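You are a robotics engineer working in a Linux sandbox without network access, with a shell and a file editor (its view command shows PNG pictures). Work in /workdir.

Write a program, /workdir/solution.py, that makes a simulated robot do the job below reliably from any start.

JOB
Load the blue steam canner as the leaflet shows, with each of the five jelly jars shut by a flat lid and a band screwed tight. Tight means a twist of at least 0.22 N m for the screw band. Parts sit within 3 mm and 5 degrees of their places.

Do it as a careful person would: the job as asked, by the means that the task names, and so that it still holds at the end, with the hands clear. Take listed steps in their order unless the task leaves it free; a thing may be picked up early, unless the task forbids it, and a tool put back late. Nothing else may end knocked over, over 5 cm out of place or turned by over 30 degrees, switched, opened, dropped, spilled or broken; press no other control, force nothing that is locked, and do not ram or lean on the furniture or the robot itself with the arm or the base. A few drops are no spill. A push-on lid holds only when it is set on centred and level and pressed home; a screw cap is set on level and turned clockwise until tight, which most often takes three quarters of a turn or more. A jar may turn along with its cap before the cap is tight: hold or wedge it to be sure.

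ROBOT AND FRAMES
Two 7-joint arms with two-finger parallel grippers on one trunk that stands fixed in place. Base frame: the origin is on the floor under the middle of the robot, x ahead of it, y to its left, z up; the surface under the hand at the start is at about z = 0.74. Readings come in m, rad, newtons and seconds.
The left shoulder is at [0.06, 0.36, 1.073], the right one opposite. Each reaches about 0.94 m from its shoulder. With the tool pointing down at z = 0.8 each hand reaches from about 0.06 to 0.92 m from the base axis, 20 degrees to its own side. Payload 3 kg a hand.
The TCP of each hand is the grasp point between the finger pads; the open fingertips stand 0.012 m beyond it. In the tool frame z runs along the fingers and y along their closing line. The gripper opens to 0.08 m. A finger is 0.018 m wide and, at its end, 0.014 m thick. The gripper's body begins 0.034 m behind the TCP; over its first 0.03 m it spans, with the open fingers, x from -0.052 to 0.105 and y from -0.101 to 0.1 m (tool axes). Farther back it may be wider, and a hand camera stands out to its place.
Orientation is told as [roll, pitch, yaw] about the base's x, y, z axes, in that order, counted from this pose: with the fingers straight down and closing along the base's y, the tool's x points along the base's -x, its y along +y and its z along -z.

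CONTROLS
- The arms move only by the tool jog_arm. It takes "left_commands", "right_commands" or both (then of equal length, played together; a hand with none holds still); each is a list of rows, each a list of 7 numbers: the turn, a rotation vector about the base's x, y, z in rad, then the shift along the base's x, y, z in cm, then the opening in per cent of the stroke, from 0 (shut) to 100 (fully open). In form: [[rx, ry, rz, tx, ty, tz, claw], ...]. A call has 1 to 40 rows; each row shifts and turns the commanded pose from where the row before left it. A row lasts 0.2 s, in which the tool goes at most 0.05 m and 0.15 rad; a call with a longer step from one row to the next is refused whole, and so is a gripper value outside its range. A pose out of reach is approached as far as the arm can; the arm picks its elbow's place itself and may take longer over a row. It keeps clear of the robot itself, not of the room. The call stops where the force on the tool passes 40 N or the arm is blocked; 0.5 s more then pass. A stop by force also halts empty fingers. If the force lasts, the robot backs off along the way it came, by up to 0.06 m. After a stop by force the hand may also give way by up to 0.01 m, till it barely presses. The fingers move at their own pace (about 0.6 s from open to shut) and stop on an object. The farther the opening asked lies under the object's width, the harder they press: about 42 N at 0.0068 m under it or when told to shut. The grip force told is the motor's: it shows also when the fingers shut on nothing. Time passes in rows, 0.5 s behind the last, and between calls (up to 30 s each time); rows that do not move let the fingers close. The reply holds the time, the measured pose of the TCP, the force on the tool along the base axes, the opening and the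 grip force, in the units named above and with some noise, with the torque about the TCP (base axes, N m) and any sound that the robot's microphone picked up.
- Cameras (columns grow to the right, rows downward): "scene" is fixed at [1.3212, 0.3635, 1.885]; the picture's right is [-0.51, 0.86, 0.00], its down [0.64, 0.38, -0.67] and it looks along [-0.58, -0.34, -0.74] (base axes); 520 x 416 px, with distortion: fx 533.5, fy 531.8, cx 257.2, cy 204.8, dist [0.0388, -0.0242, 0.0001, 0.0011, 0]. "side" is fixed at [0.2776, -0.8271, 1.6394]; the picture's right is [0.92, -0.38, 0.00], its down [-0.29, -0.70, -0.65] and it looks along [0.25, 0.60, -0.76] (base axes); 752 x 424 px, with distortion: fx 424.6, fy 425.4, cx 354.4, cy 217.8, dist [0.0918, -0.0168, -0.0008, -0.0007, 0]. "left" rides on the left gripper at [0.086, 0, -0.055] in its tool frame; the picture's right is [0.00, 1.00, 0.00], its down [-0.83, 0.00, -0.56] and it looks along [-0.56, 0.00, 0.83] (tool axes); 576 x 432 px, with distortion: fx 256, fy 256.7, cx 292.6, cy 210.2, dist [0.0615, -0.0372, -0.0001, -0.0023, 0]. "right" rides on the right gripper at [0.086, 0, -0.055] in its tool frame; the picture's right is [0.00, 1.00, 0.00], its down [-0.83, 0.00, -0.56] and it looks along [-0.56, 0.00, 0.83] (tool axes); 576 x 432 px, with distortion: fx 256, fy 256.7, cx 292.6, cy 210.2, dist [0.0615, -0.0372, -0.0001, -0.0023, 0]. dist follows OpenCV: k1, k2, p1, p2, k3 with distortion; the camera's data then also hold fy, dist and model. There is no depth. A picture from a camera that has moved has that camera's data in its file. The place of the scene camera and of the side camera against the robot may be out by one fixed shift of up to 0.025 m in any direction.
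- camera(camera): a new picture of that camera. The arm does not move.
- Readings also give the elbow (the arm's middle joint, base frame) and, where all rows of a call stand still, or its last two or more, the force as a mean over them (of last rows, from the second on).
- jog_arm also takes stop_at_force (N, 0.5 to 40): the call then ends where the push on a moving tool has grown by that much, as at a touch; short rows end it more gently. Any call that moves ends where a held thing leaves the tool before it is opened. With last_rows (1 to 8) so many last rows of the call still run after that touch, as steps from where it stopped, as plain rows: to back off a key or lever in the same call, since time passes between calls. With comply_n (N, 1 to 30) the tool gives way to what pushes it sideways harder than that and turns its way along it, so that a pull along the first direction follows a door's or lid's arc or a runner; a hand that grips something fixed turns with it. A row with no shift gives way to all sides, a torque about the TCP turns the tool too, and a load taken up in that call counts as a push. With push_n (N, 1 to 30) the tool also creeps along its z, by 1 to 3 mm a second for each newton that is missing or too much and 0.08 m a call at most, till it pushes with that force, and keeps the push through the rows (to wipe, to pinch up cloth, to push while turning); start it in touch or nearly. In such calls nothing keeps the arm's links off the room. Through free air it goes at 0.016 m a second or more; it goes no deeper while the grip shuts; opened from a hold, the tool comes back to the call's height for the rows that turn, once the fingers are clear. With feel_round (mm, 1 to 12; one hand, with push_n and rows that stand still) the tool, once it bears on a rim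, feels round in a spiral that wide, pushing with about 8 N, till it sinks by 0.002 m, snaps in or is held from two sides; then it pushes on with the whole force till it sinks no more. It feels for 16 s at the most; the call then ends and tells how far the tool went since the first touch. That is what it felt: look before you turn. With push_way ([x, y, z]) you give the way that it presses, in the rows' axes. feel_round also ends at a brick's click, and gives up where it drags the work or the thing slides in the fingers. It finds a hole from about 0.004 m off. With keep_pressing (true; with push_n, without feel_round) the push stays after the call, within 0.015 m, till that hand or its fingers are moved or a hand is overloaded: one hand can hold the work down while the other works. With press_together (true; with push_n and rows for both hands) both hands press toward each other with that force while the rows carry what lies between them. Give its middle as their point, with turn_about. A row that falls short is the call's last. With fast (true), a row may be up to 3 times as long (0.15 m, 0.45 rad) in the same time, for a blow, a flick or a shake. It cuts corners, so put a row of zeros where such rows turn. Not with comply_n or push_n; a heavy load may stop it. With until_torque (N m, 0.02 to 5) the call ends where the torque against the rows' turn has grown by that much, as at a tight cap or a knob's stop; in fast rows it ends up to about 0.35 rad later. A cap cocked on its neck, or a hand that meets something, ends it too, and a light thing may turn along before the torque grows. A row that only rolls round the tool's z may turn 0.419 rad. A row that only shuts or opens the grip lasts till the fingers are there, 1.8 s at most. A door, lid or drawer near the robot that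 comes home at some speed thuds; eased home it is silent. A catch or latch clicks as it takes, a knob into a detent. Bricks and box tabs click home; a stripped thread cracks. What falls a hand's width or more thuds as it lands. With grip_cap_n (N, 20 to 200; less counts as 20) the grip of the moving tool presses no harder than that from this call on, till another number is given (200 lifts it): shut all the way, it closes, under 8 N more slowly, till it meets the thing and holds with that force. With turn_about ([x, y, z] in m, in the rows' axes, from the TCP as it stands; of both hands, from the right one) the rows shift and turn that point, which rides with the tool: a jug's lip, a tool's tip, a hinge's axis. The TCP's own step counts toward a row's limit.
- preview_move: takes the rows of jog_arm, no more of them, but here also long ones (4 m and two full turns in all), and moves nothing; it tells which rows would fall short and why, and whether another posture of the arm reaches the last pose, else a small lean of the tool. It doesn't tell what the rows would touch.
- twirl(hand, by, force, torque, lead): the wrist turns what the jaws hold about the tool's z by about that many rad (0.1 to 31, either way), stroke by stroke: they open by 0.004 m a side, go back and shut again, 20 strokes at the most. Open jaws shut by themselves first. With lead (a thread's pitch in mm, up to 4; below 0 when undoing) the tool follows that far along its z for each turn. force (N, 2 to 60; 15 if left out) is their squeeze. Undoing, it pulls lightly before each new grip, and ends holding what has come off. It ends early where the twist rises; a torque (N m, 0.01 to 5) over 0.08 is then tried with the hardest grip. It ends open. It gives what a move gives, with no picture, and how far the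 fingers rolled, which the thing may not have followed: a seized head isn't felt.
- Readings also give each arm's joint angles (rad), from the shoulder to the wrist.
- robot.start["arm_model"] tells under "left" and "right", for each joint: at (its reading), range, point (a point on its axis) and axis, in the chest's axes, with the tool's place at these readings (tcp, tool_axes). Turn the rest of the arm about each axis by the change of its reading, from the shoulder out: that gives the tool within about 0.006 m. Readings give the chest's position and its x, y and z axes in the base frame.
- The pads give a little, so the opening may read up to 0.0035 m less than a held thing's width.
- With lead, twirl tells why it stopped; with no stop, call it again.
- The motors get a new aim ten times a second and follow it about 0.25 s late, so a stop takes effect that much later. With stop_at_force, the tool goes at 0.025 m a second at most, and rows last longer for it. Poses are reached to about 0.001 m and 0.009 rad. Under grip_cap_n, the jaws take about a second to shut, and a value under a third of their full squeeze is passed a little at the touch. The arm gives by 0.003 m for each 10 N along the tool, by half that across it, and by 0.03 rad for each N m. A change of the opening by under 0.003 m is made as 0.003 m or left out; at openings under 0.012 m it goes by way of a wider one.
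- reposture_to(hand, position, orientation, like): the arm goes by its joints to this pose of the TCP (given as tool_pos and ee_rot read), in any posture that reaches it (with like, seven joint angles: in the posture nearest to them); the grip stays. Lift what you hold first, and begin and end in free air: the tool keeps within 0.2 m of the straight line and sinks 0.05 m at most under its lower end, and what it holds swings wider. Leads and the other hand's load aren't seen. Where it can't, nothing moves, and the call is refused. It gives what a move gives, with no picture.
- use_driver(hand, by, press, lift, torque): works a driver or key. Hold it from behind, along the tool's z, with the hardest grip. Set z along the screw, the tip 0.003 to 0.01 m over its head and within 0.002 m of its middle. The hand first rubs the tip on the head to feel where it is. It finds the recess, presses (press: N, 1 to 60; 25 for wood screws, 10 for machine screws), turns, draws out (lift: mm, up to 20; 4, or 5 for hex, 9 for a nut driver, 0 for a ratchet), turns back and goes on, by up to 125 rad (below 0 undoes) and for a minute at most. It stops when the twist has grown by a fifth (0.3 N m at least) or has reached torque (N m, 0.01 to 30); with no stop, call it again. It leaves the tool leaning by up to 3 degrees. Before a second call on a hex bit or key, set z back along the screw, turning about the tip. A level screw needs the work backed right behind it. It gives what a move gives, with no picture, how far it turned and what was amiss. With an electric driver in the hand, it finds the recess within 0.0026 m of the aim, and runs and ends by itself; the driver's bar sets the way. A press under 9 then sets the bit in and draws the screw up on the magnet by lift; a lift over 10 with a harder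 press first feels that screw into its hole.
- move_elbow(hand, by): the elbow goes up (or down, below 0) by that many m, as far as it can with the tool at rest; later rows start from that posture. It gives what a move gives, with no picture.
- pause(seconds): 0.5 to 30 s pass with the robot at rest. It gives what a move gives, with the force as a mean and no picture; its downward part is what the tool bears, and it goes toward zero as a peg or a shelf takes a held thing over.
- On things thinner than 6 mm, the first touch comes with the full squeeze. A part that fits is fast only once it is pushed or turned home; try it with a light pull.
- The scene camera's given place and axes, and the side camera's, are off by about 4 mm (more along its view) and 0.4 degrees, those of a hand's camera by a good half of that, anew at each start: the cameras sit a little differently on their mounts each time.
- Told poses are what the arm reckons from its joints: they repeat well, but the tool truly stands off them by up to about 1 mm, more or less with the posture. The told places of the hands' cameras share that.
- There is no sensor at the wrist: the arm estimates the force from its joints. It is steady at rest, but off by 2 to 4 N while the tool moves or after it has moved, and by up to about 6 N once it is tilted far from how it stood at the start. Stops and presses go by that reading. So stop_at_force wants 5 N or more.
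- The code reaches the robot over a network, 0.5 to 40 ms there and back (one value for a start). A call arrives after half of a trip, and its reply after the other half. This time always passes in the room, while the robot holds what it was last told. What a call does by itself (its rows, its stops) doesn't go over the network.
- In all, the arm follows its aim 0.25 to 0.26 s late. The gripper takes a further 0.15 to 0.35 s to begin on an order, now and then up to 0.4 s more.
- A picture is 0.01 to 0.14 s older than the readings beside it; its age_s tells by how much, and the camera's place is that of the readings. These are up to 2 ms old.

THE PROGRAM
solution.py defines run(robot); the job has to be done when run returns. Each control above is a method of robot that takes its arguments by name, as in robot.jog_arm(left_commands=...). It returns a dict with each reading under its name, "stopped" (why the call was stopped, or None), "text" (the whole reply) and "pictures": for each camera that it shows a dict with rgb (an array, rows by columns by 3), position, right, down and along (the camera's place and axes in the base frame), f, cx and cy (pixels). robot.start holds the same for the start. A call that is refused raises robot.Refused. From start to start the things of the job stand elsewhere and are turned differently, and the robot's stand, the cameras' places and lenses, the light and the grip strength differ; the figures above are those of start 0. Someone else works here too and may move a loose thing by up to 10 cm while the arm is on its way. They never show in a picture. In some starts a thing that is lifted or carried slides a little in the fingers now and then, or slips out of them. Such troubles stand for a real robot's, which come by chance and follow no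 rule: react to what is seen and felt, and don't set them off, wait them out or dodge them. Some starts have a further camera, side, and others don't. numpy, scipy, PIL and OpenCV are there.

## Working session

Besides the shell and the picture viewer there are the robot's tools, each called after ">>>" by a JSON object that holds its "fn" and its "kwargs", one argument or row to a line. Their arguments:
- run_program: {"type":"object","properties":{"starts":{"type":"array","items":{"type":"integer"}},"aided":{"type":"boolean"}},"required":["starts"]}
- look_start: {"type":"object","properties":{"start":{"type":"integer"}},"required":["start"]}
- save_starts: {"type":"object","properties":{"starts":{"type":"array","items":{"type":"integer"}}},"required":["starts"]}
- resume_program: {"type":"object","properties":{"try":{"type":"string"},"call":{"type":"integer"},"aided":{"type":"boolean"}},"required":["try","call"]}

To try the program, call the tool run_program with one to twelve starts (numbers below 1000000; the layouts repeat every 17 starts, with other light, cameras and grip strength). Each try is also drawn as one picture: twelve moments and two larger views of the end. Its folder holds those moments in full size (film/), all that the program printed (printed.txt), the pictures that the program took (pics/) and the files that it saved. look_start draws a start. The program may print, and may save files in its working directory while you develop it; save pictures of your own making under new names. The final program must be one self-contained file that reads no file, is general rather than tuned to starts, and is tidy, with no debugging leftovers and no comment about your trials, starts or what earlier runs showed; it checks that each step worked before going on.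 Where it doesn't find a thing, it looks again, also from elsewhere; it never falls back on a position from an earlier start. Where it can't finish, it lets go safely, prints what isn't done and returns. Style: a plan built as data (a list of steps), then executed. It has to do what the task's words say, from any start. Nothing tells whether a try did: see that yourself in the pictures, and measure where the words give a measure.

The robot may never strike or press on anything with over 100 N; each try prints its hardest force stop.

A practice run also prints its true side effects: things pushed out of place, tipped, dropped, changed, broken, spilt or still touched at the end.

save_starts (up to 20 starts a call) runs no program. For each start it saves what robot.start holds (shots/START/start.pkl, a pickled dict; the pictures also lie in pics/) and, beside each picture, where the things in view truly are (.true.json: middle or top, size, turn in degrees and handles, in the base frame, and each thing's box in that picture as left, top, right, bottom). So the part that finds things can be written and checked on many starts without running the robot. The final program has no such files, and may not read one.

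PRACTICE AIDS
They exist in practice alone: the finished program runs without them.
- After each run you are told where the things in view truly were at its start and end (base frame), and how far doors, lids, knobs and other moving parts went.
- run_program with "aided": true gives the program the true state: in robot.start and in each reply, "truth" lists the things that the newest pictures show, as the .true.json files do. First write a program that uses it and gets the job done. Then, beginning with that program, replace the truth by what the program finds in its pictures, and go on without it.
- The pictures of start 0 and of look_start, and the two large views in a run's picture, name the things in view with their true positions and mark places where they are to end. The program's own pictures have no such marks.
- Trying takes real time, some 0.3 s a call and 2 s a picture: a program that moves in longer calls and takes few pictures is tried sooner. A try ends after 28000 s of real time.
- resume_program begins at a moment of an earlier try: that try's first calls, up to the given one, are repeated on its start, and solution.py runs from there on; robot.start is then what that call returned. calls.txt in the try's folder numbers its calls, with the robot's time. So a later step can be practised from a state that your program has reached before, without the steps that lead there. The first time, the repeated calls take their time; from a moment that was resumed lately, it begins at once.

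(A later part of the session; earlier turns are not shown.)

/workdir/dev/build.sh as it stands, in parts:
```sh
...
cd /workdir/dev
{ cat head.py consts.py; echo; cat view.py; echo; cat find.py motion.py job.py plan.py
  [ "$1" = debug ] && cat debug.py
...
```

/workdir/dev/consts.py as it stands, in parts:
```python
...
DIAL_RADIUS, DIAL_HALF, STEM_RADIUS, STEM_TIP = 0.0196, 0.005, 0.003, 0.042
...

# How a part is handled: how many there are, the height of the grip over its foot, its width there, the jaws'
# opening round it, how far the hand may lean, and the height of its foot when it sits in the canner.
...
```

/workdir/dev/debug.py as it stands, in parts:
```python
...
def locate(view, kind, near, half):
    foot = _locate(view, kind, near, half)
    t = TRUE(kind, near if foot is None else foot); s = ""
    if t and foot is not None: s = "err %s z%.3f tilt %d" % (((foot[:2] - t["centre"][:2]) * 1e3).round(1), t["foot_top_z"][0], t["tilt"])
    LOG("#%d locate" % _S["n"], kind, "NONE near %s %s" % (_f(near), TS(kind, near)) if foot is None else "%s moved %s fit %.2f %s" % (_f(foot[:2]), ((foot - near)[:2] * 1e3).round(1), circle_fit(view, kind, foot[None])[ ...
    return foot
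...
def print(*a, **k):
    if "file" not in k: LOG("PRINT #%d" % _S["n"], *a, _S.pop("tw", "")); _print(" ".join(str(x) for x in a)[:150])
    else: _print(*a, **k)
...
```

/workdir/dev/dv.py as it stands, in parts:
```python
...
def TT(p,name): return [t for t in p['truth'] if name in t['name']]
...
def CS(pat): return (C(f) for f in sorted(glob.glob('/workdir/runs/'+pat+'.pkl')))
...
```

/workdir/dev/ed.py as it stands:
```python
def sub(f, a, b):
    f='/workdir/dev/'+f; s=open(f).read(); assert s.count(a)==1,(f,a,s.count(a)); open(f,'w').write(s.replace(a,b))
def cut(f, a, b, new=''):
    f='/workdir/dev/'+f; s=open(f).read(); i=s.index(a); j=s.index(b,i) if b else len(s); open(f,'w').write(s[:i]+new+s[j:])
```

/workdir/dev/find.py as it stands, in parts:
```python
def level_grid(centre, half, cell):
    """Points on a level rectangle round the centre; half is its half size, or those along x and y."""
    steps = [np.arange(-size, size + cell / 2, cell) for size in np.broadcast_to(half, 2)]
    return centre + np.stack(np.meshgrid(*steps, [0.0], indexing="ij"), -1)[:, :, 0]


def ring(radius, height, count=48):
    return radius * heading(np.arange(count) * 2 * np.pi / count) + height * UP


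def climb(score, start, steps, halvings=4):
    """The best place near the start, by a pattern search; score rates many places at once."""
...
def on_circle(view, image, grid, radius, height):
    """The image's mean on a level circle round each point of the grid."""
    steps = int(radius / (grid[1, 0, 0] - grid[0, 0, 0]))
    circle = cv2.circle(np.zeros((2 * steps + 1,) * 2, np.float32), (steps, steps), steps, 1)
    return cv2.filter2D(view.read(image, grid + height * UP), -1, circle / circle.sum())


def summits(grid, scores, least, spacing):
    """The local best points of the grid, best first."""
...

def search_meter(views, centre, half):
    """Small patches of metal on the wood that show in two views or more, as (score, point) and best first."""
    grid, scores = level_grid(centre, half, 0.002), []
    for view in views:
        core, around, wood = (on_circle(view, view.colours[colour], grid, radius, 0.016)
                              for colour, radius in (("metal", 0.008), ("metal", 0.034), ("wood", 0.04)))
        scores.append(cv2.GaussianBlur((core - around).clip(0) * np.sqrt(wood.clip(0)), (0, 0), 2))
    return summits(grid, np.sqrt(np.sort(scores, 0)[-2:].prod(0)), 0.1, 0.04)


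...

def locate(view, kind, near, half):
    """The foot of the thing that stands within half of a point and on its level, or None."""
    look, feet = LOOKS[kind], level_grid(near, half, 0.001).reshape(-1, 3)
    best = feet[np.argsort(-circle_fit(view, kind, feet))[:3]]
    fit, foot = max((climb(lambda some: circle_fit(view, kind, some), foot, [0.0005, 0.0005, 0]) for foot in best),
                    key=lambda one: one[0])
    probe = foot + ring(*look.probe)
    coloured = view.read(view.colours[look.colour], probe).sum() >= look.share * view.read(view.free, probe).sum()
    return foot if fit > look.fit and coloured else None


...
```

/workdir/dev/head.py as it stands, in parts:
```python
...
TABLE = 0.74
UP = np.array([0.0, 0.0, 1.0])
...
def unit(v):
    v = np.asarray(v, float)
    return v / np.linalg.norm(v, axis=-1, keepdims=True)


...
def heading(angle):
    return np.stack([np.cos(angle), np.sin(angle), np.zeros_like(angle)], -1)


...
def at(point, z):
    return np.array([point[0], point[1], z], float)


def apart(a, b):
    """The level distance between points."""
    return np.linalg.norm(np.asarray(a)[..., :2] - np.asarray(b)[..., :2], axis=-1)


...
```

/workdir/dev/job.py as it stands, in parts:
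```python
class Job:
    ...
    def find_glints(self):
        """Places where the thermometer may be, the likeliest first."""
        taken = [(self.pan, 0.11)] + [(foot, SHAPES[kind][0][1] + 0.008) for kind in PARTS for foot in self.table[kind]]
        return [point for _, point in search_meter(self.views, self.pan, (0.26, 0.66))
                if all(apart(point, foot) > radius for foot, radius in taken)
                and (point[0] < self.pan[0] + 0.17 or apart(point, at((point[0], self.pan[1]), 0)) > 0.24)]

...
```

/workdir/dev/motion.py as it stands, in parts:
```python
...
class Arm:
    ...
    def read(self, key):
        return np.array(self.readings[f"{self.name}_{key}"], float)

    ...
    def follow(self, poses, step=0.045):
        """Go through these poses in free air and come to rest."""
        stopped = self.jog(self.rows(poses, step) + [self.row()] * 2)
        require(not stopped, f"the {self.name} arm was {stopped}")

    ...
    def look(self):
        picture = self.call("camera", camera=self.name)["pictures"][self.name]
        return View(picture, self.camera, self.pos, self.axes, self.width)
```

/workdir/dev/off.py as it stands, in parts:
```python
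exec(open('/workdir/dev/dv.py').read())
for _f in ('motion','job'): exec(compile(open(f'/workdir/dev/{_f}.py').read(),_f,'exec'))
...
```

View /workdir/v/a.png

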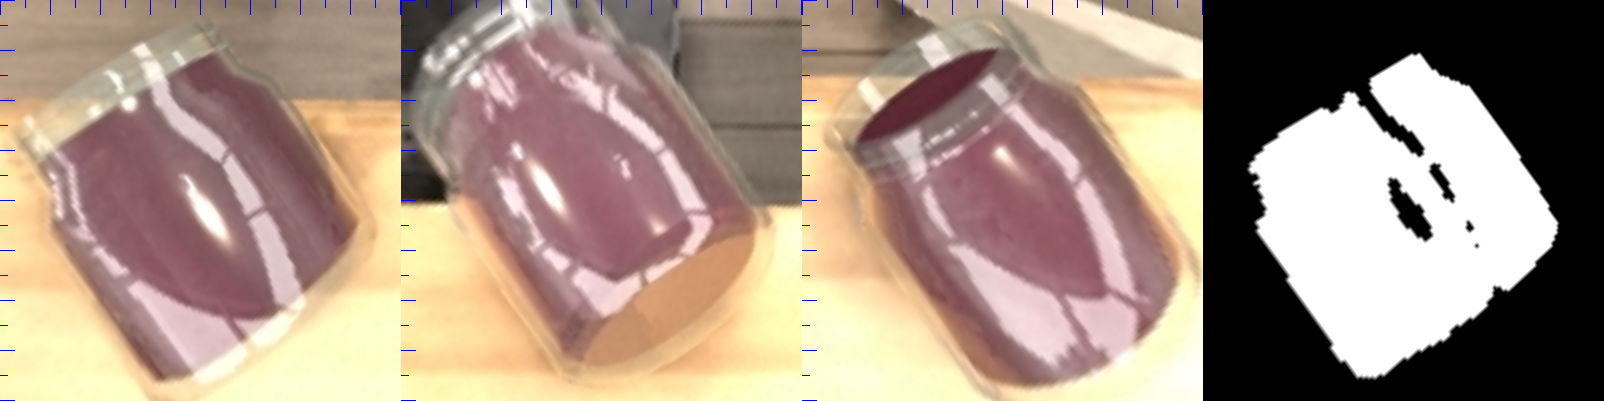

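```bash
cd /workdir/dev; cp job.py job_v2.py; cp find.py find_v2.py; python3 - <<'E'
exec(open('ed.py').read())
sub('consts.py','''# How a part is handled''','''# A thing that may lie anyhow, about its middle and along its axis: half its height, its rims (radius, level and
# whether they show from the side), its wall (radius, from, to), coloured rings (radius, level, colour), the ways in
# which it rests (tilt of the axis, height of the middle) and how well it must fit.
Body = namedtuple("Body", "half rims wall patches rests fit")
BODIES = {
    "thermometer": Body(0.005, [(0.0191, -0.005, True), (0.0196, 0.005, True)], (0.003, 0.007, 0.042),
                        [(0.0157, 0.0, "metal")], [(0, 0.005), (2.01, 0.02), (2.88, 0.0406)], 0.165),
    "jar": Body(0.029, [(0.0193, 0.022, True), (0.0222, 0.029, True), (0.0235, -0.025, True)], (0.0235, -0.025, 0.011),
                [(0.012, 0.0, "jelly")], [(0, 0.029), (1.57, 0.0255), (3.14, 0.029)], 0.12),
    "lid": Body(0.002, [(0.023, 0.001, True), (0.023, -0.001, True), (0.0186, 0.001, False), (0.0186, -0.001, False)],
                (0.023, -0.001, 0.001), [(0.021, 0.001, "metal"), (0.021, -0.001, "jelly")],
                [(0, 0.002), (0, 0.01), (0, 0.02), (0.2, 0.006), (0.45, 0.013), (0.45, 0.019)], 0.2),
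    "band": Body(0.0065, [(0.0258, 0.0065, True), (0.0182, 0.0065, False), (0.0258, -0.0065, True),
                          (0.0235, -0.0065, False)], (0.0258, -0.0065, 0.0065), [(0.0245, 0.0, "gold")],
                 [(0, 0.0065), (3.14, 0.0065), (0, 0.0145), (0.3, 0.013), (2.84, 0.013), (1.57, 0.0258)], 0.2),
}

# How a part is handled''')
cut('find.py','def search_meter(','def locate(','''def search_patches(views, colour, centre, half):
    """Small patches of a colour on the wood that show in two views or more, as (score, point) and best first."""
    grid, scores = level_grid(centre, half, 0.002), []
    for view in views:
        core, around, wood = (on_circle(view, view.colours[name], grid, radius, 0.016)
                              for name, radius in ((colour, 0.008), (colour, 0.034), ("wood", 0.04)))
        scores.append(cv2.GaussianBlur((core - around).clip(0) * np.sqrt(wood.clip(0)), (0, 0), 2))
    return summits(grid, np.sqrt(np.sort(scores, 0)[-2:].prod(0)), 0.1, 0.04)


def body_fit(view, kind, middles, axes, colour=0.0):
    """How well things with these middles and axes explain the picture's edges and, by a weight, its colours."""
    body, middles, axes = BODIES[kind], middles[:, None], np.broadcast_to(axes, middles.shape)[:, None]
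    towards = unit(view.origin - middles)
    facing = (towards * axes).sum(-1)
    across = unit(np.cross(axes, towards))
    x, y, _ = ring(1, 0, 40).T
    circle = x[:, None] * np.cross(across, axes) + y[:, None] * across
    along = np.linspace(*body.wall[1:], 20)[:, None]
    wall = np.r_[along, along[::-1]] * axes + body.wall[0] * np.repeat([1, -1], 20)[:, None] * across
    curves = [radius * circle + level * axes for radius, level, _ in body.rims] + [wall]
    shown = [1.0 * ((facing * level > 0) | outer & (x > 0)) for _, level, outer in body.rims]
    hidden = np.linalg.norm(np.cross(wall - DIAL_HALF * axes, towards), axis=-1) < -DIAL_RADIUS * facing
    shown.append(min(1.0, np.ptp(along) / 0.035) * ~(hidden & (kind == "thermometer")))
    fits = (view.follow(middles[:, None] + np.stack(curves, 1))[0] * np.stack(shown, 1)).sum((1, 2)) / 120
    for radius, level, name in body.patches if colour else ():
        share = view.read(view.colours[name], middles + radius * circle + level * axes).mean(1)
        fits += colour * share * (facing[:, 0] * level >= 0)
    return fits


def refine_body(views, kind, middle, axis):
    """The fit, middle and axis of the thing near this pose."""
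    first = unit(np.cross(axis, [0.6, 0.7, 0.4]))
    tips = np.array([first, np.cross(axis, first)]) / 0.03

    def fit_of(poses):
        return np.mean([body_fit(view, kind, poses[:, :3], unit(axis + poses[:, 3:] @ tips)) for view in views], 0)

    fit, pose = climb(fit_of, np.r_[middle, 0, 0], [0.002] * 5)
    return fit, pose[:3], unit(axis + pose[3:] @ tips)


def find_body(views, kind, near):
    """The fit, middle and axis of a thing near a point, tried in each way that it can rest."""

    def fit_of(middles, axis):
        return np.mean([body_fit(view, kind, middles, axis, colour=0.2) for view in views], 0)

    tries = []
    for tilt, height in BODIES[kind].rests:
        middles = level_grid(at(near, TABLE + height), 0.03, 0.002).reshape(-1, 3)
        for way in np.linspace(0, 2 * np.pi, int(1 + 22 * np.sin(tilt)), endpoint=False):
            axis = np.sin(tilt) * heading(way) + np.cos(tilt) * UP
            fits = fit_of(middles, axis)
            tries.append((fits.max(), middles[fits.argmax()], axis))
    tries.sort(key=lambda one: -one[0])
    poses = [refine_body(views, kind, middle, sign * axis) for _, middle, axis in tries[:6] for sign in (1, -1)]
    return max(poses, key=lambda pose: fit_of(pose[1][None], pose[2]))


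def upturned(view, kind, foot):
    """Whether a lid or a band that lies on this foot's level looks the wrong way up."""
    if kind not in ("lid", "band"):
        return False
    middles = level_grid(foot + BODIES[kind].half * UP, 0.002, 0.0005).reshape(-1, 3)
    return body_fit(view, kind, middles, -UP, 0.3).max() > body_fit(view, kind, middles, UP, 0.3).max()


''')
sub('find.py','return foot if fit > look.fit and coloured else None','return foot if fit > look.fit and coloured and not upturned(view, kind, foot) else None')
E
cat > t23.py <<'E'
exec(open('/workdir/dev/dv.py').read())
import time
def rep(name,vs,kind,near,tr,off=0):
    t=time.time(); f,m,a=find_body(vs,kind,near); print(name,kind,'fit %.2f'%f,'err',((m+off*a-tr['centre'])*1e3).round(1),'tilt %.0f true %d'%(np.degrees(np.arccos(a[2])),tr['tilt']),'%.1fs'%(time.time()-t))
for r in ('019_start0','019_start5','019_start7','020_start11','021_start3','021_start10','021_start12','021_start14','021_start16','021_start2'):
    P=list(CS(r+'/*spot_meter'))[:4]; tr=[TT(p,'thermo')[0] for p,v in P if TT(p,'thermo')][0]
    rep(r,[v for p,v in P],'thermometer',np.array(tr['centre'])+[.004,-.005,0],tr,.0185)
P=list(CS('020_start1/c013[579]*')); tr=min(TT(P[0][0],'jelly'),key=lambda t:apart(t['centre'],[.456,.303])); rep('jar',[v for p,v in P],'jar',np.array([.4607,.292,.74]),tr)
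tr=min(TT(P[1][0],'jelly'),key=lambda t:apart(t['centre'],[.56,.2])); rep('jar',[v for p,v in P],'jar',np.array(tr['centre']),tr)
P=list(CS('021_start10/c0298*'))+list(CS('021_start10/c0278*'))+list(CS('021_start10/c0328*')); tr=min(TT(P[0][0],'sealing'),key=lambda t:apart(t['centre'],[.47,-.31])); rep('lid',[v for p,v in P],'lid',np.array([.475,-.30,.74]),tr)
E
python3 t23.py; python3 - <<'E'
exec(open('/workdir/dev/dv.py').read())
def ud(v,kind,foot):
    m=level_grid(foot+BODIES[kind].half*UP,.002,.0005).reshape(-1,3); return body_fit(v,kind,m,UP,.3).max()-body_fit(v,kind,m,-UP,.3).max()
import re
for kind,pat in (('band','*band-?-o_approach'),('lid','*lid-?-on_approach')):
  D=[]
  for r in ('021_start15','021_start10','021_start2','019_start0','019_start9'):
    L={int(m[0]):np.array([float(m[1]),float(m[2])]) for m in re.findall(r'#(\d+) locate %s \[ *([-\d.]+) +([-\d.]+) *\]'%kind,open('/workdir/runs/%s/log.txt'%r).read())}
    for p,v in CS(r+'/'+pat):
        n=int(p['name'].split('/c')[1][:4])
        if n in L: D.append((round(float(ud(v,kind,at(L[n],.74 if kind=='band' or p['name'][:6]=='021_10' and n>297 else .758))),2),p['name'][:12]))
  D.sort(); print(kind,D[:9],D[len(D)//2])
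E
```

```text
019_start0 thermometer fit 0.21 err [ 0.9 -1.1 -2.1] tilt 169 true 15 4.3s
019_start5 thermometer fit 0.38 err [-0.6 -0.1 -0. ] tilt 3 true 180 6.1s
019_start7 thermometer fit 0.32 err [-0.4  0.3 -1. ] tilt 1 true 180 6.0s
020_start11 thermometer fit 0.32 err [-1.2 -0.  -1. ] tilt 4 true 180 3.9s
021_start3 thermometer fit 0.31 err [0.6 1.2 0.7] tilt 118 true 65 3.5s
021_start10 thermometer fit 0.35 err [ 0.2 -0.  -0.8] tilt 1 true 180 7.9s
021_start12 thermometer fit 0.32 err [-1.   0.5 -1.8] tilt 1 true 180 5.6s
021_start14 thermometer fit 0.29 err [ 1.   0.  -1.3] tilt 1 true 180 4.3s
021_start16 thermometer fit 0.33 err [-0.4  0.6 -0.5] tilt 2 true 180 6.7s
021_start2 thermometer fit 0.27 err [-2.1 -0.1  0.1] tilt 115 true 65 5.3s
jar jar fit 0.32 err [-0.8 -1.2 -0. ] tilt 90 true 90 4.6s
jar jar fit 0.51 err [-1.2 -0.5  0.2] tilt 1 true 0 4.6s
lid lid fit 0.50 err [ 1.7  0.  -4. ] tilt 179 true 180 7.4s
band [(-0.06, '021_15/c0412'), (-0.04, '021_15/c0414'), (0.07, '021_2/c0310_'), (0.09, '021_2/c0377_'), (0.11, '021_2/c0449_'), (0.11, '021_2/c0616_'), (0.12, '021_15/c0312'), (0.14, '021_15/c0281'), (0.14, '021_2/c0451_')] (0.24, '019_0/c0253_')
lid [(-0.3, '021_10/c0298'), (-0.3, '021_10/c0300'), (-0.3, '021_10/c0328'), (-0.3, '021_10/c0330'), (-0.3, '021_10/c0357'), (-0.3, '021_10/c0359'), (0.3, '019_0/c0155_'), (0.3, '019_0/c0157_'), (0.3, '019_0/c0175_')] (0.3, '021_10/c0207')
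```

```bash
cd /workdir/dev && wc -l *.py && cat head.py consts.py view.py
```

```text
     1 armdata.py
    68 base.py
    72 consts.py
   114 debug.py
    74 dv.py
     4 ed.py
    79 exp10.py
   215 find.py
   210 find_v2.py
    13 fits.py
    43 head.py
   581 job.py
   520 job_v1.py
   581 job_v2.py
    18 kin.py
    53 lib.py
   136 motion.py
   131 motion_old.py
     6 off.py
    43 plan.py
    40 t1.py
    12 t10.py
    11 t11.py
    36 t12.py
    14 t13.py
     9 t14.py
     7 t15.py
    12 t16.py
     6 t17.py
    10 t18.py
     2 t19.py
    23 t2.py
    16 t20.py
     7 t21.py
    13 t22.py
    10 t23.py
    10 t3.py
    30 t4.py
    13 t5.py
    12 t6.py
    15 t7.py
    15 t8.py
    14 t9.py
    92 view.py
    33 x1.py
  3424 total
import itertools
from collections import namedtuple

import cv2
import numpy as np
from scipy import ndimage
from scipy.optimize import least_squares
from scipy.spatial.transform import Rotation

TABLE = 0.74
UP = np.array([0.0, 0.0, 1.0])
TOOL_DOWN = np.diag([-1.0, 1.0, -1.0])


def unit(v):
    v = np.asarray(v, float)
    return v / np.linalg.norm(v, axis=-1, keepdims=True)


def turn(vector):
    return Rotation.from_rotvec(vector).as_matrix()


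def heading(angle):
    return np.stack([np.cos(angle), np.sin(angle), np.zeros_like(angle)], -1)


def wrap(angle):
    return (angle + np.pi) % (2 * np.pi) - np.pi


def at(point, z):
    return np.array([point[0], point[1], z], float)


def apart(a, b):
    """The level distance between points."""
    return np.linalg.norm(np.asarray(a)[..., :2] - np.asarray(b)[..., :2], axis=-1)


def bearing(point, origin):
    return np.arctan2(point[1] - origin[1], point[0] - origin[0])


# A finger from its tip to its root: z in the tool's axes, then its inner and outer face from the jaw's opening.
FINGER = [(0.012, -0.001, 0.015), (-0.010, 0.0, 0.018), (-0.030, 0.006, 0.030), (-0.045, 0.0, 0.036)]
POCKET_RADIUS, HOLE_RADIUS, PLATE = 0.060, 0.016, 0.011
DIAL_RADIUS, DIAL_HALF, STEM_RADIUS, STEM_TIP = 0.0196, 0.005, 0.003, 0.042
RAIL, KNOB_TOP = 0.758, 0.094
CRUISE, HIGH = 0.895, 0.935
PROBES = np.array([(0, 0, 0), (1, 0, 0), (-1, 0, 0), (0, 1, 0), (0, -1, 0), (2, 0, 0), (-2, 0, 0)])
MIDDLE = np.array([0.7, 0.0, TABLE])
YAWS = np.radians(np.arange(-180, 180, 6))
EASY_POSTURE = [0.0, -0.55, 0.0, 2.7, 0.0, 1.0, 0.0]

# How a round thing looks: its edges as circles (radius, height over its foot) and how well they must fit,
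# then a circle on it, its colour there and the share of the circle that must show it.
Look = namedtuple("Look", "circles fit probe colour share")
LOOKS = {
    "pan": Look([(0.110, 0.0375), (0.1045, 0.0375), (0.0963, 0.026)], 0.12, (0.106, 0.035), "blue", 0.1),
    "rack": Look([(0.0936, 0.011), (0.011, 0.060)], 0.2, (0.080, 0.011), "metal", 0.3),
    "knob": Look([(0.011, 0.060)], 0.25, (0.006, 0.060), "black", 0.3),
    "jar": Look([(0.0193, 0.058), (0.0222, 0.058), (0.0193, 0.051)], 0.22, (0.014, 0.055), "jelly", 0.25),
    "lid": Look([(0.023, 0.003), (0.023, 0.0028), (0.0186, 0.003)], 0.3, (0.012, 0.002), "metal", 0.5),
    "band": Look([(0.0182, 0.013), (0.0258, 0.013)], 0.25, (0.022, 0.013), "gold", 0.4),
    "shut jar": Look([(0.0182, 0.061), (0.0258, 0.061)], 0.25, (0.022, 0.061), "gold", 0.4),
    "dial": Look([(0.0191, 0.1045)], 0.25, (0.01, 0.1045), "metal", 0.0),
    "dome": Look([(0.018, 0.094), (0.0053, 0.094), (0.018, 0.080)], 0.25, (0.012, 0.094), "black", 0.0),
    "block": Look([(0.0036, 0.027)], 0.1, (0.0, 0.027), "spot", 0.0),
}

# A thing that may lie anyhow, about its middle and along its axis: half its height, its rims (radius, level and
# whether they show from the side), its wall (radius, from, to), coloured rings (radius, level, colour), the ways in
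# which it rests (tilt of the axis, height of the middle) and how well it must fit.
Body = namedtuple("Body", "half rims wall patches rests fit")
BODIES = {
    "thermometer": Body(0.005, [(0.0191, -0.005, True), (0.0196, 0.005, True)], (0.003, 0.007, 0.042),
                        [(0.0157, 0.0, "metal")], [(0, 0.005), (2.01, 0.02), (2.88, 0.0406)], 0.165),
    "jar": Body(0.029, [(0.0193, 0.022, True), (0.0222, 0.029, True), (0.0235, -0.025, True)], (0.0235, -0.025, 0.011),
                [(0.012, 0.0, "jelly")], [(0, 0.029), (1.57, 0.0255), (3.14, 0.029)], 0.12),
    "lid": Body(0.002, [(0.023, 0.001, True), (0.023, -0.001, True), (0.0186, 0.001, False), (0.0186, -0.001, False)],
                (0.023, -0.001, 0.001), [(0.021, 0.001, "metal"), (0.021, -0.001, "jelly")],
                [(0, 0.002), (0, 0.01), (0, 0.02), (0.2, 0.006), (0.45, 0.013), (0.45, 0.019)], 0.2),
    "band": Body(0.0065, [(0.0258, 0.0065, True), (0.0182, 0.0065, False), (0.0258, -0.0065, True),
                          (0.0235, -0.0065, False)], (0.0258, -0.0065, 0.0065), [(0.0245, 0.0, "gold")],
                 [(0, 0.0065), (3.14, 0.0065), (0, 0.0145), (0.3, 0.013), (2.84, 0.013), (1.57, 0.0258)], 0.2),
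}

# How a part is handled: how many there are, the height of the grip over its foot, its width there, the jaws'
# opening round it, how far the hand may lean, and the height of its foot when it sits in the canner.
Part = namedtuple("Part", "count grip width opening lean seat")
PARTS = {
    "rack": Part(1, 0.056, 0.0215, 0.040, 0.55, 0.744),
    "jar": Part(5, 0.045, 0.051, 0.064, 0.45, 0.755),
    "lid": Part(5, 0.0105, 0.044, 0.058, 0.0, 0.8115),
    "band": Part(5, 0.015, 0.050, 0.062, 0.0, 0.8076),
    "dome": Part(1, 0.087, 0.0355, 0.056, 0.55, 0.768),
}

# What is seen of a jar in each of its states: the kind of look and the height of that look's foot.
TOPS = {"jar": ("jar", 0.755), "lid": ("lid", 0.8115), "band": ("shut jar", 0.755), "tight": ("shut jar", 0.755)}

# The room that a thing takes, as rings round its foot: inner radius, outer radius, height.
SHAPES = {
    "pan": [(0.095, 0.111, 0.038)],
    "rack": [(-1, 0.094, 0.024), (-1, 0.011, 0.062)],
    "jar": [(-1, 0.026, 0.061)],
    "lid": [(-1, 0.023, 0.003)],
    "band": [(-1, 0.026, 0.013)],
    "dome": [(-1, 0.103, 0.055), (-1, 0.085, 0.068), (-1, 0.05, 0.076), (-1, 0.018, 0.094)],
    "block": [(-1, 0.034, 0.027)],
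    "rail": [(-1, 0.012, 0.0), (-1, 0.031, -0.010)],
    "meter": [(-1, 0.032, 0.040), (-1, 0.02, 0.0505)],
    "bump": [(-1, 0.0, 0.003)],
}

def sample(image, uv):
    """The image's values between its pixels; zero outside it."""
    flat = uv.reshape(-1, 2)
    padded = np.zeros((len(flat) // 1024 * 1024 + 1024, 2), np.float32)
    padded[:len(flat)] = flat
    values = cv2.remap(image, padded.reshape(-1, 1024, 2), None, cv2.INTER_LINEAR)
    return values.reshape(-1, *image.shape[2:])[:len(flat)].reshape(uv.shape[:-1] + image.shape[2:])


class Camera:
    """What is learnt of a hand's camera: its true place on the mount and how it shows the table's wood."""

    def __init__(self):
        self.mount = np.zeros(6)
        self.wood = None


class View:
    """A picture of a hand's camera, with its colours and edges and without the hand itself."""

    def __init__(self, picture, camera, tcp, tool, opening):
        self.picture, self.tcp, self.tool = picture, tcp, tool
        self.focal = np.array([picture["f"], picture.get("fy", picture["f"])])
        self.middle = np.array([picture["cx"], picture["cy"]])
        self.distortion = np.array(picture.get("dist", np.zeros(5)), float)
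        self.remount(camera.mount)
        self.free = self.mask_hand(opening)
        rgb = cv2.GaussianBlur(picture["rgb"].astype(np.float32), (0, 0), 0.7)

        slope = cv2.Scharr(rgb, -1, 1, 0) + 1j * cv2.Scharr(rgb, -1, 0, 1)
        twice, power = (slope ** 2).sum(2), (abs(slope) ** 2).sum(2)
        twice *= self.free / (cv2.dilate(power, np.ones((5, 5))) + 12 * np.percentile(power, 40) + 2e4)
        self.edges = np.dstack([twice.real, twice.imag, self.free]).astype(np.float32)

        tones = np.log(rgb + 8) @ np.float32([[1, 0, -1], [0.5, -1, 0.5], [1 / 3] * 3]).T
        if camera.wood is None:
            woody = (tones[..., 0] > 0.2) & (abs(tones[..., 1]) < 0.08) & (rgb.max(2) < 250) & (self.free > 0)
            camera.wood = np.median(tones[woody], 0)
        warm, pink, self.light = np.moveaxis(tones - camera.wood, -1, 0)
        jelly, glare = pink + 0.1 * warm > 0.05, rgb[..., :2].min(2) > 235
        wood = (abs(warm) < 0.2) & (abs(pink) < 0.06)
        spot = cv2.morphologyEx(self.light, cv2.MORPH_BLACKHAT, np.ones((9, 9))) > 0.15
        colours = {
            "wood": wood,
            "jelly": jelly,
            "blue": warm < -0.55,
            "gold": (pink < -0.045) & (warm > -0.2) | glare,
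            "metal": (warm > -0.65) & (warm < -0.2) & ~jelly,
            "black": (self.light < -0.15) & (warm < -0.05) & ~jelly,
            "spot": cv2.dilate(np.uint8(spot & (cv2.blur(np.float32(wood), (15, 15)) > 0.7)), np.ones((3, 3))),
        }
        self.colours = {name: mask * self.free for name, mask in colours.items()}

    def remount(self, mount):
        """Correct the camera's told place by a shift and a turn in its own axes."""
        told = Rotation.from_matrix([self.picture[key] for key in ("right", "down", "along")]).as_matrix()
        self.origin = self.picture["position"] + mount[:3] @ told
        self.axes = turn(mount[3:]) @ told

    def mask_hand(self, opening):
        mask = np.ones(self.picture["rgb"].shape[:2], np.uint8)
        for side, ends in itertools.product((-1, 1), zip(FINGER, FINGER[1:])):
            corners = [(x, side * (opening / 2 + y), z) for z, *ys in ends for y in ys for x in (-0.011, 0.011)]
            outline = self.pixels(self.tcp + corners @ self.tool.T).astype(np.int32)
            cv2.fillConvexPoly(mask, cv2.convexHull(outline), 0)
        mask[-25:] = 0
        return cv2.erode(mask, np.ones((5, 5)), borderValue=0).astype(np.float32)

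    def pixels(self, points):
        x, y, z = np.tensordot(self.axes, points - self.origin, (1, -1))
        x, y = x / np.maximum(z, 1e-3), y / np.maximum(z, 1e-3)
        k1, k2, p1, p2, k3 = self.distortion
        r2 = np.minimum(x * x + y * y, 2.3)
        radial = 1 + r2 * (k1 + r2 * (k2 + r2 * k3)) + 2 * np.clip(p1 * y + p2 * x, -0.1, 0.1)
        return np.stack([x * radial + p2 * r2, y * radial + p1 * r2], -1) * self.focal + self.middle

    def ground(self, uv, z):
        """Where the rays of these pixels meet the level z."""
        flat = cv2.undistortPoints(((uv - self.middle) / self.focal).reshape(-1, 1, 2), np.eye(3), self.distortion)
        rays = np.c_[flat[:, 0], np.ones(len(flat))] @ self.axes
        return self.origin + rays * (z - self.origin[2]) / rays[:, 2:]

    def read(self, image, points):
        return sample(image, self.pixels(points))

    def follow(self, curves):
        """For each point of the curves: how well an edge runs along it (-1 to 1) and whether it is in view."""
        uv = self.pixels(curves)
        way = np.gradient(uv[..., 0] + 1j * uv[..., 1], axis=-1) ** 2
        found = sample(self.edges, uv)
        return -(found[..., 0] * way.real + found[..., 1] * way.imag) / (abs(way) + 1e-9), found[..., 2]
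```

```bash
cd /workdir/dev && cat find.py
```

```text
def level_grid(centre, half, cell):
    """Points on a level rectangle round the centre; half is its half size, or those along x and y."""
    steps = [np.arange(-size, size + cell / 2, cell) for size in np.broadcast_to(half, 2)]
    return centre + np.stack(np.meshgrid(*steps, [0.0], indexing="ij"), -1)[:, :, 0]


def ring(radius, height, count=48):
    return radius * heading(np.arange(count) * 2 * np.pi / count) + height * UP


def climb(score, start, steps, halvings=4):
    """The best place near the start, by a pattern search; score rates many places at once."""
    moves = np.array(list(itertools.product(*[(0, -step, step) if step else (0,) for step in steps])))
    for _ in range(12 * halvings):
        scores = score(start + moves)
        best = np.argmax(scores)
        start = start + moves[best]
        if best == 0:
            moves, halvings = moves / 2, halvings - 1
            if not halvings:
                break
    return scores[best], start


def edge_fit(view, curves):
    """How well the picture's edges follow each set of curves, as far as they are in view."""
    along, seen = view.follow(curves)
    return along.sum((-2, -1)) / np.maximum(seen.sum((-2, -1)), 0.75 * np.prod(seen.shape[-2:]))


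def circle_fit(view, kind, feet):
    circles = np.array([ring(*circle) for circle in LOOKS[kind].circles])
    parts = np.array_split(feet, 1 + len(feet) // 2000)
    return np.concatenate([edge_fit(view, part[:, None, None] + circles) for part in parts])


def on_circle(view, image, grid, radius, height):
    """The image's mean on a level circle round each point of the grid."""
    steps = int(radius / (grid[1, 0, 0] - grid[0, 0, 0]))
    circle = cv2.circle(np.zeros((2 * steps + 1,) * 2, np.float32), (steps, steps), steps, 1)
    return cv2.filter2D(view.read(image, grid + height * UP), -1, circle / circle.sum())


def summits(grid, scores, least, spacing):
    """The local best points of the grid, best first."""
    size = int(2 * spacing / (grid[1, 0, 0] - grid[0, 0, 0]))
    tops = (scores == ndimage.maximum_filter(scores, size)) & (scores > least)
    found = []
    for index in np.argsort(-scores[tops]):
        if all(apart(grid[tops][index], other) > spacing for _, other in found):
            found.append((scores[tops][index], grid[tops][index]))
    return found


def search(views, kind, centre, half):
    """Things of a kind that stand on the centre's level, roughly, as (fit, foot) and best first."""
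    look, grid, least = LOOKS[kind], level_grid(centre, half, 0.002), 0.25 if kind == "pan" else 0.5
    seen = np.array([on_circle(view, view.free, grid, *look.probe) for view in views])
    coloured = np.array([on_circle(view, view.colours[look.colour], grid, *look.probe) for view in views])
    likely = ndimage.maximum_filter(coloured.sum(0) > least * np.maximum(seen.sum(0), 1.0), 3)
    fits = np.zeros(seen.shape)
    for view, fit, colour in zip(views, fits, coloured):
        worth = likely & (ndimage.maximum_filter(colour, 3) > 0.8 * least)
        fit[worth] = circle_fit(view, kind, grid[worth])
    fits = ndimage.maximum_filter(fits, (1, 5, 5)) * 0.7 + ndimage.uniform_filter(fits, (1, 3, 3)) * 0.3
    return summits(grid, (fits * seen).sum(0) / (seen.sum(0) + 0.5), 0.1, 0.04)


def search_patches(views, colour, centre, half):
    """Small patches of a colour on the wood that show in two views or more, as (score, point) and best first."""
    grid, scores = level_grid(centre, half, 0.002), []
    for view in views:
        core, around, wood = (on_circle(view, view.colours[name], grid, radius, 0.016)
                              for name, radius in ((colour, 0.008), (colour, 0.034), ("wood", 0.04)))
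        scores.append(cv2.GaussianBlur((core - around).clip(0) * np.sqrt(wood.clip(0)), (0, 0), 2))
    return summits(grid, np.sqrt(np.sort(scores, 0)[-2:].prod(0)), 0.1, 0.04)


def body_fit(view, kind, middles, axes, colour=0.0):
    """How well things with these middles and axes explain the picture's edges and, by a weight, its colours."""
    body, middles, axes = BODIES[kind], middles[:, None], np.broadcast_to(axes, middles.shape)[:, None]
    towards = unit(view.origin - middles)
    facing = (towards * axes).sum(-1)
    across = unit(np.cross(axes, towards))
    x, y, _ = ring(1, 0, 40).T
    circle = x[:, None] * np.cross(across, axes) + y[:, None] * across
    along = np.linspace(*body.wall[1:], 20)[:, None]
    wall = np.r_[along, along[::-1]] * axes + body.wall[0] * np.repeat([1, -1], 20)[:, None] * across
    curves = [radius * circle + level * axes for radius, level, _ in body.rims] + [wall]
    shown = [1.0 * ((facing * level > 0) | outer & (x > 0)) for _, level, outer in body.rims]
    hidden = np.linalg.norm(np.cross(wall - DIAL_HALF * axes, towards), axis=-1) < -DIAL_RADIUS * facing
    shown.append(min(1.0, np.ptp(along) / 0.035) * ~(hidden & (kind == "thermometer")))
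    fits = (view.follow(middles[:, None] + np.stack(curves, 1))[0] * np.stack(shown, 1)).sum((1, 2)) / 120
    for radius, level, name in body.patches if colour else ():
        share = view.read(view.colours[name], middles + radius * circle + level * axes).mean(1)
        fits += colour * share * (facing[:, 0] * level >= 0)
    return fits


def refine_body(views, kind, middle, axis):
    """The fit, middle and axis of the thing near this pose."""
    first = unit(np.cross(axis, [0.6, 0.7, 0.4]))
    tips = np.array([first, np.cross(axis, first)]) / 0.03

    def fit_of(poses):
        return np.mean([body_fit(view, kind, poses[:, :3], unit(axis + poses[:, 3:] @ tips)) for view in views], 0)

    fit, pose = climb(fit_of, np.r_[middle, 0, 0], [0.002] * 5)
    return fit, pose[:3], unit(axis + pose[3:] @ tips)


def find_body(views, kind, near):
    """The fit, middle and axis of a thing near a point, tried in each way that it can rest."""

    def fit_of(middles, axis):
        return np.mean([body_fit(view, kind, middles, axis, colour=0.2) for view in views], 0)

    tries = []
    for tilt, height in BODIES[kind].rests:
        middles = level_grid(at(near, TABLE + height), 0.03, 0.002).reshape(-1, 3)
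        for way in np.linspace(0, 2 * np.pi, int(1 + 22 * np.sin(tilt)), endpoint=False):
            axis = np.sin(tilt) * heading(way) + np.cos(tilt) * UP
            fits = fit_of(middles, axis)
            tries.append((fits.max(), middles[fits.argmax()], axis))
    tries.sort(key=lambda one: -one[0])
    poses = [refine_body(views, kind, middle, sign * axis) for _, middle, axis in tries[:6] for sign in (1, -1)]
    return max(poses, key=lambda pose: fit_of(pose[1][None], pose[2]))


def upturned(view, kind, foot):
    """Whether a lid or a band that lies on this foot's level looks the wrong way up."""
    if kind not in ("lid", "band"):
        return False
    middles = level_grid(foot + BODIES[kind].half * UP, 0.002, 0.0005).reshape(-1, 3)
    return body_fit(view, kind, middles, -UP, 0.3).max() > body_fit(view, kind, middles, UP, 0.3).max()


def locate(view, kind, near, half):
    """The foot of the thing that stands within half of a point and on its level, or None."""
    look, feet = LOOKS[kind], level_grid(near, half, 0.001).reshape(-1, 3)
    best = feet[np.argsort(-circle_fit(view, kind, feet))[:3]]
    fit, foot = max((climb(lambda some: circle_fit(view, kind, some), foot, [0.0005, 0.0005, 0]) for foot in best),
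                    key=lambda one: one[0])
    probe = foot + ring(*look.probe)
    coloured = view.read(view.colours[look.colour], probe).sum() >= look.share * view.read(view.free, probe).sum()
    return foot if fit > look.fit and coloured and not upturned(view, kind, foot) else None


def slide_of(view, kind, foot):
    """How far a held thing hangs below this foot; zero unless the picture clearly tells otherwise."""
    slides = np.arange(-0.003, 0.014, 0.0002)
    fits = circle_fit(view, kind, foot - np.outer(slides, UP))
    return slides[fits.argmax()] if fits.max() > fits[abs(slides) < 0.0015].max() + 0.04 else 0.0


def dark_dots(view, centre, half):
    """The middles of the small spots on the centre's level that are darker than all round them."""
    cell = 0.0006
    points = level_grid(centre, half, cell)
    light = cv2.GaussianBlur(view.read(view.light, points), (0, 0), 1.5)
    around = np.rint(ring(8, 0, 12)[:, :2]).astype(int)
    contrast = np.min([np.roll(light, step, (0, 1)) for step in around], 0) - light
    depth = cv2.GaussianBlur(light, (0, 0), 5) - cv2.GaussianBlur(light, (0, 0), 1.5)
    peaks = (depth == ndimage.maximum_filter(depth, 9)) & (contrast > 0.15)
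    i, j = np.nonzero(peaks & ndimage.binary_erosion(view.read(view.free, points) > 0.99, iterations=8))
    dots = points[i, j]
    for axis, (a, b) in enumerate([(depth[i - 1, j], depth[i + 1, j]), (depth[i, j - 1], depth[i, j + 1])]):
        dots[:, axis] += cell * (b - a) / (4 * depth[i, j] - 2 * a - 2 * b + 1e-9)
    return dots


def pocket_floors(foot, yaw):
    return foot + POCKET_RADIUS * heading(yaw + np.radians(np.arange(0, 360, 72))) + PLATE * UP


def rack_holes(foot, yaw):
    """The rack's steam holes: seven in each of the five pockets."""
    rosette = np.r_[[[0, 0, 0]], HOLE_RADIUS * heading(yaw + np.radians(np.arange(18, 378, 60)))]
    return (pocket_floors(foot, yaw)[:, None] + rosette).reshape(-1, 3)


def match_holes(view, foot, yaws, scales=(1.0,)):
    """Steam holes in view of a rack near this foot: its best yaw, the holes' places and their numbers."""
    dots = dark_dots(view, foot + PLATE * UP, 0.1)
    best = (0.0, yaws[0], dots[:0], np.zeros(0, int))
    for yaw, scale in itertools.product(yaws, scales):
        gaps = dots[:, None] - foot - (rack_holes(foot, yaw) - foot) * (scale, scale, 1)
        for shift in gaps[np.linalg.norm(gaps, axis=2) < 0.009][::2]:
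            misses = apart(gaps, shift)
            score, near = np.exp(-(misses.min(1) / 0.0015) ** 2).sum(), misses.min(1) < 0.0025
            if score > best[0]:
                best = (score, yaw, dots[near], misses.argmin(1)[near])
    return best[1:]


def calibrate(views, foot):
    """From several views of the rack: the camera's place on its mount and the rack's foot and yaw, or None."""
    yaws, scales = np.radians(np.arange(0, 360, 2)), np.linspace(0.955, 1.045, 5)
    feet = [locate(view, "rack", foot, 0.02) for view in views]
    matches = [match_holes(view, foot if own is None else own, yaws, scales) for view, own in zip(views, feet)]
    seen = [(view, view.pixels(dots), holes) for view, (_, dots, holes) in zip(views, matches) if len(holes) >= 9]
    if len(seen) < 2:
        return None

    def misses(guess):
        places = rack_holes(at(guess[6:], foot[2]), guess[8])
        for view in views:
            view.remount(guess[:6])
        errors = [(view.pixels(places[holes]) - uv).ravel() for view, uv, holes in seen]
        return np.concatenate(errors + [guess[:3] / 0.006, guess[3:6] / 0.008])

    yaw = max(matches, key=lambda one: len(one[2]))[0]
    fit = least_squares(misses, np.r_[np.zeros(6), foot[:2], yaw], loss="soft_l1", f_scale=0.7, x_scale=0.001)
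    return (fit.x[:6], at(fit.x[6:], foot[2]), fit.x[8]) if np.percentile(abs(fit.fun), 80) < 1.0 else None
```

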